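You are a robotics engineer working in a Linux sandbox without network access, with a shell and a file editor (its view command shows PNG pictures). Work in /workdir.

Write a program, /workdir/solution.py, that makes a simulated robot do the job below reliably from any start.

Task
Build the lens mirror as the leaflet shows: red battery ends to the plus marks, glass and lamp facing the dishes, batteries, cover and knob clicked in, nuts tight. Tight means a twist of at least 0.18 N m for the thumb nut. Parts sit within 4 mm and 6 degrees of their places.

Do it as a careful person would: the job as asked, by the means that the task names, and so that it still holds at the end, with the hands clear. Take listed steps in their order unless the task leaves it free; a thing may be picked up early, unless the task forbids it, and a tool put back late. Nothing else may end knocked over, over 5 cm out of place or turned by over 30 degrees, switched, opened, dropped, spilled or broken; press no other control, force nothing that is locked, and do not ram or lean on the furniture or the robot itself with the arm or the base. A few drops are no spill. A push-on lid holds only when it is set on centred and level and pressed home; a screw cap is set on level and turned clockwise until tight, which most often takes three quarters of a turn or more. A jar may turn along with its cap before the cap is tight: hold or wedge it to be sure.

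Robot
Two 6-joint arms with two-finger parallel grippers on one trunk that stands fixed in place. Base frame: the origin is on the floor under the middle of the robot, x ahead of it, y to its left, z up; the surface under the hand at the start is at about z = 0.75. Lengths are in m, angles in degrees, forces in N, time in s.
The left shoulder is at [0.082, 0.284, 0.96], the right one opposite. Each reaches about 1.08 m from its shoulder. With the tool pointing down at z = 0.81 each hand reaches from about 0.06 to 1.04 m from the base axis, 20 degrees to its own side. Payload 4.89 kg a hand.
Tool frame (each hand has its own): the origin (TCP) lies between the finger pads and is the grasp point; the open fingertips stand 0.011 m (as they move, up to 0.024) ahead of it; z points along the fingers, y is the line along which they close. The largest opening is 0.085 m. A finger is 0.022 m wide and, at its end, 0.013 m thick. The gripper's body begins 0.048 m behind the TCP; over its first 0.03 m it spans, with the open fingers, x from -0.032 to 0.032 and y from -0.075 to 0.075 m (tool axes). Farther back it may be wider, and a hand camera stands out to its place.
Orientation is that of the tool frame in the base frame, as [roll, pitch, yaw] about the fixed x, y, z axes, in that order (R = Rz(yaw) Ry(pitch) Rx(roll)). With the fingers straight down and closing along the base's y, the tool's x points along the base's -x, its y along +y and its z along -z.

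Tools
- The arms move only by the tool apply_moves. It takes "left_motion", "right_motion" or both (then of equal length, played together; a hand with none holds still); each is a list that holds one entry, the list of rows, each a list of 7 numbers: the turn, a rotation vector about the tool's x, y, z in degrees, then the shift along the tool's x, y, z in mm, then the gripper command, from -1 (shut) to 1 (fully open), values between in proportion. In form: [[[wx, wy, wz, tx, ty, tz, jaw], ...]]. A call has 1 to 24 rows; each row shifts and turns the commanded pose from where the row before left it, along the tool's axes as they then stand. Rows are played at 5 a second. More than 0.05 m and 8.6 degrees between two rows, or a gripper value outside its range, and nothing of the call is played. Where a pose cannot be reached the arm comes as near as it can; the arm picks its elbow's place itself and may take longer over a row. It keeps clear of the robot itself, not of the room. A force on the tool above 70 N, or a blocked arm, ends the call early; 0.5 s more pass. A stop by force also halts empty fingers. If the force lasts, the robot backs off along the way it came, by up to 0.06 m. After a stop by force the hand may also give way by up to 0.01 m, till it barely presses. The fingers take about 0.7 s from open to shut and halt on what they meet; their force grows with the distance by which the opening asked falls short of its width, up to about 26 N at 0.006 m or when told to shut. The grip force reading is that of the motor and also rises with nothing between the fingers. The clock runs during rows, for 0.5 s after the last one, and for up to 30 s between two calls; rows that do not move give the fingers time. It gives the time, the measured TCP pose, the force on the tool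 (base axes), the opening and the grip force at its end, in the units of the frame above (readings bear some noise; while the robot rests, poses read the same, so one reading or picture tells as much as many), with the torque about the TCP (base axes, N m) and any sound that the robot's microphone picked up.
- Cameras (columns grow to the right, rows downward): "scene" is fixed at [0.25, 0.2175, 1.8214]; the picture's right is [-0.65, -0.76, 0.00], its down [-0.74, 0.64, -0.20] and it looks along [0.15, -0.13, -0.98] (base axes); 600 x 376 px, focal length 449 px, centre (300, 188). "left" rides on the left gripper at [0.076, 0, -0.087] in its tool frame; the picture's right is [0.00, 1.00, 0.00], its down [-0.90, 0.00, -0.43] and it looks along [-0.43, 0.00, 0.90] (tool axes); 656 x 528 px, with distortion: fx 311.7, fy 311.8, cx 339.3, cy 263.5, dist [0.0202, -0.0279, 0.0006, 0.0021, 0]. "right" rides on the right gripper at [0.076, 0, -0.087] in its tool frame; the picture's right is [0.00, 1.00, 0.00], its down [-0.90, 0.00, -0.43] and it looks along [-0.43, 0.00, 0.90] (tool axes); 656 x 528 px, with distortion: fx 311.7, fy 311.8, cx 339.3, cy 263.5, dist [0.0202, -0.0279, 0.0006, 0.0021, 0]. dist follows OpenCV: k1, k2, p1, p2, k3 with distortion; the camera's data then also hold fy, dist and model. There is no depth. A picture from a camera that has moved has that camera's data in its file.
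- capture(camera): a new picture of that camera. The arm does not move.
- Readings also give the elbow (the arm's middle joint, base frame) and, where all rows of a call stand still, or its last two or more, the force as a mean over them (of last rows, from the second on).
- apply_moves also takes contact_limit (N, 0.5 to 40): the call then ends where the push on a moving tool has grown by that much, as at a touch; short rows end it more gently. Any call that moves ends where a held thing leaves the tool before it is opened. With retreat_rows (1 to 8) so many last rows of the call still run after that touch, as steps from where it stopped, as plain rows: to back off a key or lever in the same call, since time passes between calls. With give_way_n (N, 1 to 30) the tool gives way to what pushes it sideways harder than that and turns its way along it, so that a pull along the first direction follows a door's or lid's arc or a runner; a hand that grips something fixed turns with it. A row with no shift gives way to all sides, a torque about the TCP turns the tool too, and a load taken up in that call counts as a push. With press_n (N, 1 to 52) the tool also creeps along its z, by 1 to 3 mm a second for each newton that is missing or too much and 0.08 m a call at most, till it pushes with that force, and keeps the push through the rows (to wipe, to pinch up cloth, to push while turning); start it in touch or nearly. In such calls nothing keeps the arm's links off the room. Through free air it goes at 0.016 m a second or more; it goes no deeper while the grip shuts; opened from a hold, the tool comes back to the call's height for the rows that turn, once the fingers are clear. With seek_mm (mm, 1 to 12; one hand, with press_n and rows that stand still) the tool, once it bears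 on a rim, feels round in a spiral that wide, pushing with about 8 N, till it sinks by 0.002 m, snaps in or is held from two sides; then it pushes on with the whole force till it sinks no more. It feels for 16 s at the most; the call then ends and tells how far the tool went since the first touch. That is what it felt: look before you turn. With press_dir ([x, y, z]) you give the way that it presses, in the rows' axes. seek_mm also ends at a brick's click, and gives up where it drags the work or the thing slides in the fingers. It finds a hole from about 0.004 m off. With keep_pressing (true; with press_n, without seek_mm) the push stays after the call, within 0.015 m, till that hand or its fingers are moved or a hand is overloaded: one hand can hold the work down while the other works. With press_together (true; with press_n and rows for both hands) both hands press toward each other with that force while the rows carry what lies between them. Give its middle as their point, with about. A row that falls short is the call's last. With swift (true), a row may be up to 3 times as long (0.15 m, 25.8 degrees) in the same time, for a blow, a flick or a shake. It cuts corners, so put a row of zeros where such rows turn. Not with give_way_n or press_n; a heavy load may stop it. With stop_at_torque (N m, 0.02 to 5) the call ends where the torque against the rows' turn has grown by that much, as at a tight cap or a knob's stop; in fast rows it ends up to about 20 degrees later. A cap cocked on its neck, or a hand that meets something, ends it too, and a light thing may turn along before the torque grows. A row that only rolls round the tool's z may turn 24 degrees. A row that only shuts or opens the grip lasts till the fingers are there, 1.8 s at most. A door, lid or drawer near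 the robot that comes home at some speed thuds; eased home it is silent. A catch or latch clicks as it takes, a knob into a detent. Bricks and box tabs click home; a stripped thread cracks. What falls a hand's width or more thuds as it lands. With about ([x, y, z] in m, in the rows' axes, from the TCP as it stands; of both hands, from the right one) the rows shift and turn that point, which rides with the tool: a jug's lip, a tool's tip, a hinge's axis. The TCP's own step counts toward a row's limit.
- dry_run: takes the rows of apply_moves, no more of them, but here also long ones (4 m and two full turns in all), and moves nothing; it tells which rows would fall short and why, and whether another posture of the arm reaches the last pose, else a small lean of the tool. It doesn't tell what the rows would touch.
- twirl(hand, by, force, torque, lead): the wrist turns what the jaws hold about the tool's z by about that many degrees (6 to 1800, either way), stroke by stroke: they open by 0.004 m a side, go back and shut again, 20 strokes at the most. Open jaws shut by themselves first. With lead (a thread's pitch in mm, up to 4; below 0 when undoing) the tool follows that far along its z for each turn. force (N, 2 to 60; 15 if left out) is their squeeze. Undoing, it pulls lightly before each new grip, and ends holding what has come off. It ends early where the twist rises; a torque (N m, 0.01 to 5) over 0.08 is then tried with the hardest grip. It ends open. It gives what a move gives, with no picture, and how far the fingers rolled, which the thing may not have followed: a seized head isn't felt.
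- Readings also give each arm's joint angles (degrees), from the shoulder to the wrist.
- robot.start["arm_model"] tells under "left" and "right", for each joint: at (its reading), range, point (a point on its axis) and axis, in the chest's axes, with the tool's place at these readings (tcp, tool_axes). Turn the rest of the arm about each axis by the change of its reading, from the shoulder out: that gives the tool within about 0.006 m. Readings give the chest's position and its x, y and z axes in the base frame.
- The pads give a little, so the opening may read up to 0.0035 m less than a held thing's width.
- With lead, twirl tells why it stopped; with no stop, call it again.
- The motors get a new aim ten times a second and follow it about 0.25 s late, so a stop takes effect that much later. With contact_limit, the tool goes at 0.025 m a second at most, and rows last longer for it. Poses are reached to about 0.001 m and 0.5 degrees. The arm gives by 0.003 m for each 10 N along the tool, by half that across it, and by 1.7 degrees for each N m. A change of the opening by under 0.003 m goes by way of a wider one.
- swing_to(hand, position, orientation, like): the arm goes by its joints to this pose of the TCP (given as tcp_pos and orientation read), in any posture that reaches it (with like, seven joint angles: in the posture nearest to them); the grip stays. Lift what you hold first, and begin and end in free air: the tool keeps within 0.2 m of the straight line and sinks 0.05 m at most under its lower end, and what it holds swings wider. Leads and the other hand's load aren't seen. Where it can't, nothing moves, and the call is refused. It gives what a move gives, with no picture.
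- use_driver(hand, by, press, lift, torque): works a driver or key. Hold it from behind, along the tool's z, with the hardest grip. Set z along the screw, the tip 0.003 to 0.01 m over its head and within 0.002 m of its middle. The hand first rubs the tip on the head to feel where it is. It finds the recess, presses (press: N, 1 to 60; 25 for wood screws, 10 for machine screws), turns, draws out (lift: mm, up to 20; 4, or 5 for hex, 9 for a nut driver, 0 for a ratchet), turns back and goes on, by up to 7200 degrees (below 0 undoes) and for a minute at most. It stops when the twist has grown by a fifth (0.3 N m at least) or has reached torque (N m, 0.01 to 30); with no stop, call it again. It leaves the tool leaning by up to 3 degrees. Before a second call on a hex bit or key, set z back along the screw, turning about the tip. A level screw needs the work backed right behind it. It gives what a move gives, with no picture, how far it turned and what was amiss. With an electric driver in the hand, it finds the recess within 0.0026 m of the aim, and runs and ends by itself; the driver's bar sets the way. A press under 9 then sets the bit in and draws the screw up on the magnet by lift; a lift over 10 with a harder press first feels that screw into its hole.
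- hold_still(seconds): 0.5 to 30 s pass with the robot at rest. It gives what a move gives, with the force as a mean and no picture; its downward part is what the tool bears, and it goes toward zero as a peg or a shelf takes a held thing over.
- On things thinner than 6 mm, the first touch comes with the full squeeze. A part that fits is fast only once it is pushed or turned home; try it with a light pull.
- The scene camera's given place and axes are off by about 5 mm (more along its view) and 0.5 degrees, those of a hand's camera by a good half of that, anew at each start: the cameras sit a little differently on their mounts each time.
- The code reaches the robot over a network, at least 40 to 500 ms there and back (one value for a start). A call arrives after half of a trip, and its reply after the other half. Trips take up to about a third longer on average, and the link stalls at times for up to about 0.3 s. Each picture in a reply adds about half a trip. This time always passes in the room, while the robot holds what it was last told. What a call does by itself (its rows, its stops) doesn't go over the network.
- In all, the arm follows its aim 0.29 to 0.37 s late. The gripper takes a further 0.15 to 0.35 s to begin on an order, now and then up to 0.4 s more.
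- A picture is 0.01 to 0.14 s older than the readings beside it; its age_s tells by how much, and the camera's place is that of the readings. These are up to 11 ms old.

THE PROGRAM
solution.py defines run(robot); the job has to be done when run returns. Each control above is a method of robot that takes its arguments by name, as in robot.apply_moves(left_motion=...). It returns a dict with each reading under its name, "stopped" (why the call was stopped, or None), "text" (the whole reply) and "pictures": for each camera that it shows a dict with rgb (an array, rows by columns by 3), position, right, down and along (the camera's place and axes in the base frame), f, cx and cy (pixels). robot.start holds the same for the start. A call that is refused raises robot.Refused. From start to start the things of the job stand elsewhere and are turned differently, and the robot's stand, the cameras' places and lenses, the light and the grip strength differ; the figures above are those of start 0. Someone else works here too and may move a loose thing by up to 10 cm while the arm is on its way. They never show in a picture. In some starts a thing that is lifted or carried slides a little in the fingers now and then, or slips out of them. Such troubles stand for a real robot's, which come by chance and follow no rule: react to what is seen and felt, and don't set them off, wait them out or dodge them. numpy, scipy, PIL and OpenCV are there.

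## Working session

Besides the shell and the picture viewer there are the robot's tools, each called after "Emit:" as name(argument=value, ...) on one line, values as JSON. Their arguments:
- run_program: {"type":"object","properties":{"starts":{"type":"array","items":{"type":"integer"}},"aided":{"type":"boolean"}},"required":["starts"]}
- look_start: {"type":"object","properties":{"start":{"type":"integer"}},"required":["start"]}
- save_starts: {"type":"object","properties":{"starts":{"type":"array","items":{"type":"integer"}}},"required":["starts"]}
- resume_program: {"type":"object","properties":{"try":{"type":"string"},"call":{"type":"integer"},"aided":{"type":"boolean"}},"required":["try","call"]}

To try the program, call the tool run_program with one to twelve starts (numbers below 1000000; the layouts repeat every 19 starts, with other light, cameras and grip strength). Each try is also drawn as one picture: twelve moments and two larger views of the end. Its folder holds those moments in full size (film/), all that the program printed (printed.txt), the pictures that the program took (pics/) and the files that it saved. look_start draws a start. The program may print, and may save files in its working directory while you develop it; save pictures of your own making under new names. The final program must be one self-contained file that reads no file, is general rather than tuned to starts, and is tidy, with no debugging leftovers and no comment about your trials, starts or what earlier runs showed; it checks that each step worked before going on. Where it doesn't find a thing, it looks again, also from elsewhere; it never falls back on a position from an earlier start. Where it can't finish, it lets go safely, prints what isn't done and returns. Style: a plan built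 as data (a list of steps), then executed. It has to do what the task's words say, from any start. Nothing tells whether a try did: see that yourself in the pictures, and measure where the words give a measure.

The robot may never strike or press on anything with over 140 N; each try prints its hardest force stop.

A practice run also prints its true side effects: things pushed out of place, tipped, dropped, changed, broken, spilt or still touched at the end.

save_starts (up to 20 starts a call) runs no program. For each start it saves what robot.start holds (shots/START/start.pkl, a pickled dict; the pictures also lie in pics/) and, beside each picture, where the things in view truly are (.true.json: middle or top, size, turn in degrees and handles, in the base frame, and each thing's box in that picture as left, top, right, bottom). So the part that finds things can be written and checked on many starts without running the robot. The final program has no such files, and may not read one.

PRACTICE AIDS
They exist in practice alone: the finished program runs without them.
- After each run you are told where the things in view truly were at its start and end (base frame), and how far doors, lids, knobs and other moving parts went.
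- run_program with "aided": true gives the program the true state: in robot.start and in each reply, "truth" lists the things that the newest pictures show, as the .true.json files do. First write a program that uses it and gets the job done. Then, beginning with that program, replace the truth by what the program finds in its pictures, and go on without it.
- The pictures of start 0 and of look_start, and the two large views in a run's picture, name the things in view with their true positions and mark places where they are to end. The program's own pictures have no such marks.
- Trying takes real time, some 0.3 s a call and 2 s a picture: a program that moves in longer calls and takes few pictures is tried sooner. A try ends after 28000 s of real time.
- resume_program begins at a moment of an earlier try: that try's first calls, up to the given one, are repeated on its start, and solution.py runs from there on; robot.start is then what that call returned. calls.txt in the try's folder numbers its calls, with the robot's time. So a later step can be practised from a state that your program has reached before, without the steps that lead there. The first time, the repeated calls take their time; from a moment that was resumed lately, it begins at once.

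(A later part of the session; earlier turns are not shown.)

```bash
cd /workdir && ls -la . src dev tmp runs && cat src/a_geometry.py
```

```text
.:
total 48
drwxr-xr-x  9 agent agent 4096 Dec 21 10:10 .
drwxr-xr-x 22 root  root  4096 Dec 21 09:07 ..
drwxr-xr-x  2 agent agent 4096 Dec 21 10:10 dev
drwxr-xr-x  2 agent agent 4096 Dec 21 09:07 pics
drwxr-xr-x 11 agent agent 4096 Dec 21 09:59 runs
drwxr-xr-x 21 agent agent 4096 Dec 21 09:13 shots
-rw-r--r--  1 agent agent 6413 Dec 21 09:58 solution.py
drwxr-xr-x  2 agent agent 4096 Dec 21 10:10 src
drwxr-xr-x  3 agent agent 4096 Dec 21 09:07 start0
drwxr-xr-x  2 agent agent 4096 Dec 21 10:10 tmp

dev:
total 96
drwxr-xr-x 2 agent agent  4096 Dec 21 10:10 .
drwxr-xr-x 9 agent agent  4096 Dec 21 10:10 ..
-rw-r--r-- 1 agent agent   326 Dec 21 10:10 build.py
-rw-r--r-- 1 agent agent  3082 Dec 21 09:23 calib0.py
-rw-r--r-- 1 agent agent   584 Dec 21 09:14 exp1.py
-rw-r--r-- 1 agent agent  1715 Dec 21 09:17 exp2.py
-rw-r--r-- 1 agent agent  2138 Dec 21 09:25 exp3.py
-rw-r--r-- 1 agent agent  4506 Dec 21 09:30 exp4.py
-rw-r--r-- 1 agent agent  2516 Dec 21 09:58 exp5.py
-rw-r--r-- 1 agent agent  2750 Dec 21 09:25 explib.py
-rw-r--r-- 1 agent agent  3897 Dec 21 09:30 explib2.py
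-rw-r--r-- 1 agent agent 21758 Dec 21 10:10 lib.py
-rw-r--r-- 1 agent agent  2115 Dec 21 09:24 meas1.py
-rw-r--r-- 1 agent agent   741 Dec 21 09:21 mont.py
-rw-r--r-- 1 agent agent   627 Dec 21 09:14 sheet.py
-rw-r--r-- 1 agent agent   852 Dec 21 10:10 t_cal.py
-rw-r--r-- 1 agent agent  1259 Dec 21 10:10 util.py
-rw-r--r-- 1 agent agent  2296 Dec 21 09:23 vis0.py

runs:
total 44
drwxr-xr-x 11 agent agent 4096 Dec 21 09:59 .
drwxr-xr-x  9 agent agent 4096 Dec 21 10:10 ..
drwxr-xr-x  3 agent agent 4096 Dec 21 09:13 002_start1
drwxr-xr-x  4 agent agent 4096 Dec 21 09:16 003_start0
drwxr-xr-x  4 agent agent 4096 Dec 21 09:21 004_start0
drwxr-xr-x  4 agent agent 4096 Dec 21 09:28 005_start0
drwxr-xr-x  4 agent agent 4096 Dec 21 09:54 006_start0
drwxr-xr-x  4 agent agent 4096 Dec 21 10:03 007_start1
drwxr-xr-x  4 agent agent 4096 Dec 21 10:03 007_start12
drwxr-xr-x  4 agent agent 4096 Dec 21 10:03 007_start4
drwxr-xr-x  4 agent agent 4096 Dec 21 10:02 007_start6

src:
total 36
drwxr-xr-x 2 agent agent  4096 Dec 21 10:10 .
drwxr-xr-x 9 agent agent  4096 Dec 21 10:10 ..
-rw-r--r-- 1 agent agent  5855 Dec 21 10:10 a_geometry.py
-rw-r--r-- 1 agent agent  1140 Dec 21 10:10 b2_hand.py
-rw-r--r-- 1 agent agent  3398 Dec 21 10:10 b_parts.py
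-rw-r--r-- 1 agent agent 11365 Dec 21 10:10 c_vision.py

tmp:
total 13560
drwxr-xr-x 2 agent agent    4096 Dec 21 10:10 .
drwxr-xr-x 9 agent agent    4096 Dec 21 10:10 ..
-rw-r--r-- 1 agent agent 2325273 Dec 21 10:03 a.png
-rw-r--r-- 1 agent agent  660700 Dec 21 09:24 b.png
-rw-r--r-- 1 agent agent 1783790 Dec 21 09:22 c.png
-rw-r--r-- 1 agent agent    2134 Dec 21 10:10 cal.pkl
-rw-r--r-- 1 agent agent     176 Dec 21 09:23 delta_r.npy
-rw-r--r-- 1 agent agent  922703 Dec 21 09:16 l0.png
-rw-r--r-- 1 agent agent  946652 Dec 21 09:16 l1.png
-rw-r--r-- 1 agent agent  834384 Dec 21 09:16 l2.png
-rw-r--r-- 1 agent agent 1977774 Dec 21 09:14 sheet0.png
-rw-r--r-- 1 agent agent 2050965 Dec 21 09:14 sheet1.png
-rw-r--r-- 1 agent agent 2030275 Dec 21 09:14 sheet2.png
-rw-r--r-- 1 agent agent  317094 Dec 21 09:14 sheet3.png
"""Builds the lens mirror of the leaflet with a two-armed robot.

The hand cameras are calibrated on the mirror's foot, every part is found by fitting its model to the edges in
several pictures, and the steps of PLAN are then carried out and checked one after the other.
"""
import itertools
from dataclasses import dataclass, field

import cv2
import numpy as np
from scipy import ndimage
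from scipy.optimize import least_squares
from scipy.spatial.transform import Rotation

MM = 0.001
UP = np.array([0.0, 0.0, 1.0])


# ---------------------------------------------------------------------------------------------------------------
# Poses (4 x 4 matrices) and convex solids
# ---------------------------------------------------------------------------------------------------------------

def shift(x=0.0, y=0.0, z=0.0):
    pose = np.eye(4)
    pose[:3, 3] = x, y, z
    return pose


def turned(vector):
    """The turn by a rotation vector, in radians."""
    pose = np.eye(4)
    pose[:3, :3] = cv2.Rodrigues(np.asarray(vector, float))[0]
    return pose


def turn(axis, degrees):
    return turned(np.radians(degrees) * np.eye(3)['xyz'.index(axis)])


def turn_vector(pose):
    return Rotation.from_matrix(pose[:3, :3]).as_rotvec()


def at(position, pose):
    """The orientation of a pose, put at another position."""
    pose = pose.copy()
    pose[:3, 3] = position
    return pose


def inverse(pose):
    return at(-pose[:3, :3].T @ pose[:3, 3], at(0.0, pose).T)


def carry(pose, points):
    return points @ pose[:3, :3].T + pose[:3, 3]


def unit(vectors):
    return vectors / (np.linalg.norm(vectors, axis=-1, keepdims=True) + 1e-12)


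def angle_between(a, b):
    return float(np.degrees(np.arccos(np.clip(unit(a) @ unit(b), -1.0, 1.0))))


def distance(a, b):
    return float(np.linalg.norm(a[:3, 3] - b[:3, 3]))


def heading(pose):
    """The direction of a pose's x axis seen from above, in degrees."""
    return float(np.degrees(np.arctan2(pose[1, 0] - pose[0, 1], pose[0, 0] + pose[1, 1])))


def circle(radius, x=0.0, y=0.0, sides=40):
    angles = np.linspace(0.0, 2 * np.pi, sides, endpoint=False)
    return np.c_[x + radius * np.cos(angles), y + radius * np.sin(angles)]


def rectangle(x0, x1, y0, y1, radius=0.0):
    corners = np.array([(x1 - radius, y1 - radius), (x0 + radius, y1 - radius),
                        (x0 + radius, y0 + radius), (x1 - radius, y0 + radius)], float)
    if not radius:
        return corners
    arcs = np.radians(90 * np.arange(4)[:, None] + np.linspace(0, 90, 4))
    return (corners[:, None] + radius * np.stack([np.cos(arcs), np.sin(arcs)], -1)).reshape(-1, 2)


def loop(outline, z, frame=np.eye(4)):
    """An outline in mm at the height z of a frame, as points in m."""
    return carry(frame, np.c_[outline, np.full(len(outline), z)] * MM)


@dataclass
class Solid:
    """A convex body: its corners, and its faces as rows of outward normal and offset."""
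    corners: np.ndarray
    faces: np.ndarray

    def moved(self, pose):
        normals = self.faces[:, :3] @ pose[:3, :3].T
        return Solid(carry(pose, self.corners), np.c_[normals, self.faces[:, 3] + normals @ pose[:3, 3]])

    def clearance(self, points):
        """How far the points are outside, at least."""
        return (points @ self.faces[:, :3].T - self.faces[:, 3]).max(-1)

    def hides(self, eye, points, margin=0.0):
        """Which of the points the body, grown by a margin, hides from the eye."""
        outside = self.faces[:, :3] @ eye - self.faces[:, 3] - margin
        rate = (points - eye) @ self.faces[:, :3].T
        crossing = -outside / np.where(np.abs(rate) < 1e-12, 1e-12, rate)
        enter = np.where(rate < 0, crossing, 0.0).max(1)
        leave = np.where(rate >= 0, crossing, 1.0).min(1)
        return enter < np.minimum(leave, 1.0)

    def skin(self, spacing):
        """Points on the surface, about that far apart."""
        low, high = np.split(self.corners, 2)
        rim = np.r_[0, np.cumsum(np.linalg.norm(np.roll(low, -1, 0) - low, axis=1))]
        stops = np.linspace(0, rim[-1], int(np.ceil(rim[-1] / spacing)), endpoint=False)
        ring = np.stack([np.interp(stops, rim, np.r_[column, column[0]]) for column in low.T], 1)
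        ring = np.r_[ring, low] if len(low) == 4 else ring
        rise, middle = high[0] - low[0], low.mean(0)
        walls = [ring + share * rise for share in np.linspace(0, 1, int(np.ceil(np.linalg.norm(rise) / spacing)) + 1)]
        shares = np.arange(0, 1, spacing / np.linalg.norm(ring - middle, axis=1).max())[1:]
        lid = np.vstack([middle] + [middle + share * (ring[::2] - middle) for share in shares])
        return np.vstack(walls + [lid, lid + rise])


def prism(outline, z0, z1, frame=np.eye(4)):
    """A convex outline in mm, drawn out from z0 to z1 along the z axis of a frame."""
    sides = np.roll(outline, -1, 0) - outline
    normals = unit(np.c_[sides[:, 1], -sides[:, 0]])
    walls = np.c_[normals, np.zeros(len(outline)), (normals * outline).sum(1) * MM]
    faces = np.r_[walls, [[0, 0, 1, z1 * MM], [0, 0, -1, -z0 * MM]]]
    return Solid(np.r_[loop(outline, z0), loop(outline, z1)], faces).moved(frame)


def box(x0, x1, y0, y1, z0, z1, frame=np.eye(4)):
    return prism(rectangle(x0, x1, *sorted((y0, y1))), z0, z1, frame)


def clearance(points, solids, limit=0.05):
    """The least distance of each point from the solids, up to a limit."""
    least = np.full(len(points), limit)
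    low, high = points.min(0), points.max(0)
    for solid in solids:
        near_low, near_high = solid.corners.min(0) - limit, solid.corners.max(0) + limit
        if (near_low < high).all() and (near_high > low).all():
            near = np.flatnonzero(((points > near_low) & (points < near_high)).all(1))
            least[near] = np.minimum(least[near], solid.clearance(points[near]))
    return least
```

```bash
cd /workdir && cat src/b_parts.py src/b2_hand.py src/c_vision.py
```

```text
# ---------------------------------------------------------------------------------------------------------------
# The kit. Sizes are in mm; each part's frame lies as the foot's does once the part is built in: x points from
# the dishes to the batteries, z up, and the foot's origin is the middle of its top.
# ---------------------------------------------------------------------------------------------------------------

ALONG_X = turn('y', 90)
ALONG_Y = turn('x', -90)
BOARD_TOP, TABLE_TOP = -27 * MM, -33 * MM


@dataclass(eq=False)
class Kind:
    """A kind of part, as the cameras and the fingers meet it.

    body: its solids, each with the tone (see View.tone) in which it stands out, or None if it does not.
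    marks: closed lines on it, each with the tone that is stronger inside of it.
    spins_about: the axis about which it is round, if any.
    twins: the turns that leave it the same.
    """
    name: str
    body: list
    marks: list = field(default_factory=list)
    spins_about: str = ''
    twins: tuple = (np.eye(4),)

    def solids(self, pose):
        return [solid.moved(pose) for solid, _ in self.body]

    def corners(self, pose):
        return carry(pose, np.vstack([solid.corners for solid, _ in self.body]))


def dish(colour):
    return Kind(f'{colour} dish', [(prism(circle(19), -8, 8), colour)],
                [(loop(circle(16.6), 8), 'dark')], spins_about='z')


FOOT = Kind('foot', [(prism(rectangle(-69, 69, -92, 92, 14), -27, 0), None)],
            [(loop(circle(23.4, -42, 48), 0), 'blue'), (loop(circle(23.4, -42, -48), 0), 'green'),
             (loop(rectangle(-14.3, 6.3, 62.7, 81.3), 0), 'dark'), (loop(rectangle(-14.3, 6.3, -81.3, -62.7), 0), 'dark'),
             (loop(rectangle(7.9, 62, -37.1, 37.1), 0), 'dark')])
BATTERY = Kind('battery', [(prism(circle(7, sides=32), -25, 24.5, ALONG_X), 'warm')],
               [(loop(circle(7.05, sides=32), 12.5, ALONG_X), 'any')], spins_about='x')
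COVER = Kind('cover', [(box(-30, 30, -40, 40, 2, 3), 'dark'), (box(-15, 15, -6, 6, 3, 16.6), None),
                       (box(-26, 26, -36, 36, 0, 2), None)],
             [(loop(rectangle(-15, 15, -6, 6), 16.6), 'light')], twins=(np.eye(4), turn('z', 180)))
KNOB = Kind('knob', [(prism(circle(11), -7.5, 7.5), 'warm')], [(loop(circle(3.3), -7.5), 'dark')], spins_about='z')
BLUE_DISH, GREEN_DISH = dish('blue'), dish('green')
POST = Kind('post', [(box(-10, 10, -9, 9, 0, 163), 'green'), (prism(circle(3, 0, 4, 12), 163, 187), None)],
            [(loop(rectangle(-4.5, 4.5, -163, -85.5), -9, ALONG_Y), 'dark')])
MIRROR = Kind('mirror', [(prism(circle(59.5, sides=72), -6, 6, ALONG_X), 'any'),
                         (box(-4, 4, 59.5, 70, -10.5, 10.5), 'dark'), (box(-4, 4, -70, -59.5, -10.5, 10.5), 'dark')],
              [(loop(circle(54, sides=72), -6, ALONG_X), 'any')], twins=(np.eye(4), turn('x', 180)))
BAR = Kind('lamp bar', [(prism(rectangle(-13, 13, -88, 88, 6), -7, 7), 'green'), (box(-17, -13, -57, 57, -5, 3), 'light')],
           [(loop(circle(4.2, 0, y), 7), 'dark') for y in (-76, 76)])
NUT = Kind('nut', [(prism(circle(12.8), -7, 7), 'dark')], [(loop(circle(3.3), 7), 'dark')], spins_about='z')

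BOARD = box(-118, 138, -308, 308, -33, -27)
BOARD_FITTINGS = [box(79, 111, 169, 271, -27, -1), box(83, 107, -255, -169, -27, -5)] + [
    box(x - 3, x + 3, y - 11, y + 11, -27, -17) for x in (-83, -48) for y in (190, 232, 274)]


# ---------------------------------------------------------------------------------------------------------------
# The hand's shape, in the tool frame
# ---------------------------------------------------------------------------------------------------------------

WIDEST = 85 * MM
POINTING_DOWN = turn('y', 180)
CAMERA_MOUNT = shift(0.076, 0, -0.087) @ turn('y', -25.5) @ turn('z', 90)


def tip_reach(gap):
    """How far the fingertips stand ahead of the TCP: they swing forward as they close."""
    return np.sqrt(0.0571 ** 2 - (gap / 2 - 0.0049) ** 2) - 0.033


def finger_solids(gap):
    """Both fingers: pad, knuckle and links."""
    half, tip = gap / 2 / MM, tip_reach(gap) / MM
    solids = []
    for side in (1, -1):
        solids += [box(-11, 11, side * half, side * (half + 13), tip - 38, tip),
                   box(-14, 14, side * (half + 8), side * (half + 23), tip - 40, tip - 22),
                   box(-20, 20, side * (half + 1), side * (half + 33), tip - 60, tip - 37),
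                   box(-20, 20, side * 8, side * (63 + 0.28 * half), -95, tip - 60)]
    return solids + [box(-32, 32, -42, 42, -110, -66)]


# ---------------------------------------------------------------------------------------------------------------
# Pictures, and fitting a part's model to the edges in them
# ---------------------------------------------------------------------------------------------------------------

class View:
    """A picture with its camera. `error` (a pose) takes the camera's given place to its calibrated one."""

    def __init__(self, picture, side, gap, error=np.eye(4)):
        self.side, self.gap = side, gap
        self.given = at(picture['position'], np.eye(4))
        self.given[:3, :3] = Rotation.from_matrix(np.c_[picture['right'], picture['down'], picture['along']]).as_matrix()
        self.focal = np.array([picture['f'], picture.get('fy', picture['f'])], float)
        self.centre = np.array([picture['cx'], picture['cy']], float)
        self.distortion = np.array(picture.get('dist', np.zeros(5)), float)
        self.pixels = np.ascontiguousarray(picture['rgb'], np.uint8)
        sample = self.pixels[::4, ::4].reshape(-1, 3).astype(float)
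        brightness = sample.sum(1)
        self.white = np.median(sample[brightness >= np.percentile(brightness, 55)], 0).astype(np.float32) + 1
        self.correct(error)

    def correct(self, error):
        self.pose = self.given @ error
        self.eye = self.pose[:3, 3]
        self.fingers = [solid.moved(self.pose @ inverse(CAMERA_MOUNT)) for solid in finger_solids(self.gap)]

    def plane(self, points):
        """The points on the undistorted picture plane."""
        local = (points - self.eye) @ self.pose[:3, :3]
        return local[..., :2] / np.maximum(local[..., 2:], 1e-3)

    def project(self, points):
        x, y = np.moveaxis(np.clip(self.plane(points), -1.3, 1.3), -1, 0)
        k1, k2, p1, p2, k3 = self.distortion
        square = x * x + y * y
        gain = 1 + square * (k1 + square * (k2 + square * k3))
        bent = np.stack([x * gain + 2 * p1 * x * y + p2 * (square + 2 * x * x),
                         y * gain + p1 * (square + 2 * y * y) + 2 * p2 * x * y], -1)
        return bent * self.focal + self.centre

    def rays(self, pixels):
        matrix = np.array([[self.focal[0], 0, self.centre[0]], [0, self.focal[1], self.centre[1]], [0, 0, 1]])
        flat = cv2.undistortPoints(np.asarray(pixels, float).reshape(-1, 1, 2), matrix, self.distortion)[:, 0]
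        return unit(np.c_[flat, np.ones(len(flat))] @ self.pose[:3, :3].T)

    def on_level(self, pixels, z):
        """Where the rays of the pixels meet the height z."""
        rays = self.rays(pixels)
        return self.eye + rays * ((z - self.eye[2]) / np.minimum(rays[:, 2:], -0.05))

    def frames(self, points):
        """Which points lie well inside the picture, away from the corners where the lens model is poor."""
        pixels = self.project(points)
        inside = ((pixels > 5) & (pixels < np.array(self.pixels.shape[1::-1]) - 6)).all(-1)
        return inside & (np.linalg.norm(self.plane(points), axis=-1) < 0.95)

    def sees(self, points, blockers, margin=1.5 * MM):
        seen = self.frames(points)
        if seen.any():
            low, high = np.minimum(points.min(0), self.eye) - margin, np.maximum(points.max(0), self.eye) + margin
            for solid in itertools.chain(self.fingers, blockers):
                if (solid.corners.min(0) < high).all() and (solid.corners.max(0) > low).all():
                    ends = points + unit(self.eye - points) * 4 * margin
                    seen &= ~solid.hides(self.eye, ends, margin)
        return seen

    def colours(self, pixels):
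        """Colours at sub-pixel places (rows by columns by 2), as shares of the picture's bright background."""
        x0, y0 = np.maximum(np.floor(pixels.min((0, 1))).astype(int) - 3, 0)
        x1, y1 = np.ceil(pixels.max((0, 1))).astype(int) + 4
        patch = self.pixels[y0:y1, x0:x1].astype(np.float32) / self.white
        grid = (pixels - (x0, y0)).astype(np.float32)
        return np.maximum(cv2.remap(patch, grid, None, cv2.INTER_CUBIC, borderMode=cv2.BORDER_REPLICATE), 0.0)

    @staticmethod
    def tone(colours, name):
        """How strongly colours have a tone: about 0 on the table and 1 on a part of that tone."""
        red, green, blue = np.moveaxis(colours, -1, 0)
        total = red + green + blue + 0.15
        if name in ('dark', 'light'):
            return np.log(total / 3) * (1.5 if name == 'light' else -1.5)
        return {'warm': red - blue, 'blue': blue - red, 'green': green - red, 'red': red - green}[name] * 3 / total


def model_lines(kind, pose, view):
    """The closed lines of a part in a view, in the part's frame: (points, tone, the solid that they outline)."""
    for solid, tone in kind.body:
        if tone:
            flat = view.plane(carry(pose, solid.corners)).astype(np.float32)
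            yield solid.corners[cv2.convexHull(flat, returnPoints=False).ravel()], tone, solid
    for points, tone in kind.marks:
        yield points, tone, None


def line_samples(points, pose, view):
    """Points along a closed line, evenly spread in the view, with the line's outward normals there."""
    closed = np.r_[points, points[:1]]
    pixels = view.project(carry(pose, closed))
    length = np.r_[0, np.cumsum(np.linalg.norm(np.diff(pixels, axis=0), axis=1))]
    stops = np.linspace(0, length[-1], int(np.clip(length[-1] / 2.5, 8, 140)), endpoint=False) + 0.4
    samples, ahead = (np.stack([np.interp(stops + lead, length, column) for column in closed.T], 1) for lead in (0, 0.2))
    tangent = unit(view.project(carry(pose, ahead)) - view.project(carry(pose, samples)))
    winding = np.sign((pixels[:-1, 0] * pixels[1:, 1] - pixels[1:, 0] * pixels[:-1, 1]).sum())
    return samples, winding * np.c_[tangent[:, 1], -tangent[:, 0]]


def edge_offsets(view, pixels, normals, tone, reach):
    """How far along each normal the picture's edge lies, within a reach in pixels; NaN where there is none."""
    steps = np.arange(-reach - 2.5, reach + 2.6, 0.5)
    colours = view.colours(pixels[:, None] + steps[:, None] * normals[:, None])
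    if tone == 'any':
        strength = 1.5 * np.linalg.norm(ndimage.gaussian_filter1d(np.log(colours + 0.1), 1.5, 1, order=1), axis=-1)
    else:
        strength = -ndimage.gaussian_filter1d(View.tone(colours, tone), 1.5, 1, order=1)
    peaks = (strength[:, 5:-5] >= strength[:, 4:-6]) & (strength[:, 5:-5] >= strength[:, 6:-4])
    merit = np.sqrt(np.maximum(strength[:, 5:-5], 0)) * peaks * np.exp(-0.5 * (steps[5:-5] / (1.2 * reach)) ** 2)
    best, rows = merit.argmax(1) + 5, np.arange(len(pixels))
    found = (merit.max(1) > 0) & (strength[rows, best] > 0.022)
    window = colours[rows[:, None], best[:, None] + np.arange(-4, 5)]
    step = window[:, -1] - window[:, 0]
    slope = np.maximum((np.diff(window, axis=1) * step[:, None]).sum(-1), 0) ** 2 + 1e-12
    fine = (slope * np.arange(-3.5, 4)).sum(1) / slope.sum(1) * 0.5
    return np.where(found, steps[best] + fine, np.nan)


def match_edges(kind, pose, view, blockers, reach):
    """The visible points of a part's lines (in its frame), their normals and the edges' pixels (NaN if none)."""
    eye = carry(inverse(pose), view.eye)
    matches = [(np.zeros((0, 3)), np.zeros((0, 2)), np.zeros((0, 2)))]
    if not view.frames(kind.corners(pose)).any():
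        return matches[0]
    for points, tone, outlined in model_lines(kind, pose, view):
        samples, normals = line_samples(points, pose, view)
        seen = view.sees(carry(pose, samples), blockers)
        for solid, _ in kind.body:
            if solid is not outlined:
                seen &= ~solid.hides(eye, samples + unit(eye - samples) * 0.5 * MM, -0.05 * MM)
        if seen.any():
            samples, normals = samples[seen], normals[seen]
            pixels = view.project(carry(pose, samples))
            matches.append((samples, normals, pixels + edge_offsets(view, pixels, normals, tone, reach)[:, None] * normals))
    return tuple(np.vstack(column) for column in zip(*matches))


@dataclass
class Fit:
    """A fitted pose, with the number of model points in view and of those that lie on an edge, for each view."""
    pose: np.ndarray
    seen: np.ndarray
    matched: np.ndarray

    @property
    def share(self):
        return self.matched.sum() / max(self.seen.sum(), 25)

    @property
    def score(self):
        return 2 * self.matched.sum() - self.seen.sum()


def fit(kind, pose, views, blockers, doubt, reaches=(6, 3, 2, 1.5), axes=np.eye(4)):
    """Moves a pose until the part's lines lie on the views' edges.

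    doubt: how far the pose may be off along (mm) and about (degrees) the three axes of `axes`.
    """
    scale = np.r_[np.array(doubt[:3]) * MM, np.radians(doubt[3:])] + 1e-9
    frame = axes[:3, :3]

    def changed(change):
        return at(pose[:3, 3] + frame @ change[:3], turned(frame @ change[3:]) @ pose)

    def misses(change, matches):
        moved = changed(change)
        return np.concatenate([((view.project(carry(moved, samples)) - edges) * normals).sum(1)
                               for view, (samples, normals, edges) in zip(views, matches)])

    change = np.zeros(6)
    for reach in reaches:
        matches = [match_edges(kind, changed(change), view, blockers, reach) for view in views]
        base = misses(change, matches)
        found = np.isfinite(base)
        slopes = np.stack([misses(change + nudge, matches) - base for nudge in 1e-5 * np.eye(6)], 1)[found] / 1e-5 * scale
        step = np.zeros(6)
        for softness in np.geomspace(reach, max(0.5, reach / 4), 5):
            weights = 0.5 / (1 + ((base[found] + slopes @ step) / softness) ** 2) ** 2
            step = np.linalg.solve((slopes.T * weights) @ slopes + np.eye(6), -(slopes.T * weights) @ base[found] - change / scale)
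        change = change + step * scale
    counts = np.array([len(samples) for samples, _, _ in matches])
    close = np.split(np.abs(misses(change, matches)) < 0.9, np.cumsum(counts)[:-1])
    return Fit(changed(change), counts, np.array([part.sum() for part in close]))


def calibrate(foot, views, blockers):
    """Fits the foot's pose and each hand camera's error together. Returns the pose and the errors by side."""
    sides = sorted({view.side for view in views})
    doubt = np.r_[0.02, 0.02, 0.02, 0.2, np.tile([4 * MM] * 3 + [0.01] * 3, len(sides))]

    def unpack(values):
        errors = {side: at(row[:3], turned(row[3:])) for side, row in zip(sides, values[4:].reshape(-1, 6))}
        for view in views:
            view.pose = view.given @ errors[view.side]
            view.eye = view.pose[:3, 3]
        return shift(*values[:3]) @ foot @ turned(values[3] * UP), errors

    def misses(values, matches):
        pose, _ = unpack(values)
        rows = [((view.project(carry(pose, samples)) - edges) * normals).sum(1)
                for view, (samples, normals, edges) in zip(views, matches)]
        return np.r_[np.nan_to_num(np.concatenate(rows)), 0.5 * values / doubt]

    values = np.zeros(len(doubt))
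    for reach in (9, 5, 3, 2, 1.5):
        pose, _ = unpack(values)
        matches = [match_edges(FOOT, pose, view, blockers, reach) for view in views]
        values = least_squares(misses, values, args=(matches,), loss='cauchy', f_scale=max(0.35, reach / 5),
                               x_scale=doubt, max_nfev=12).x
    return unpack(values)
```

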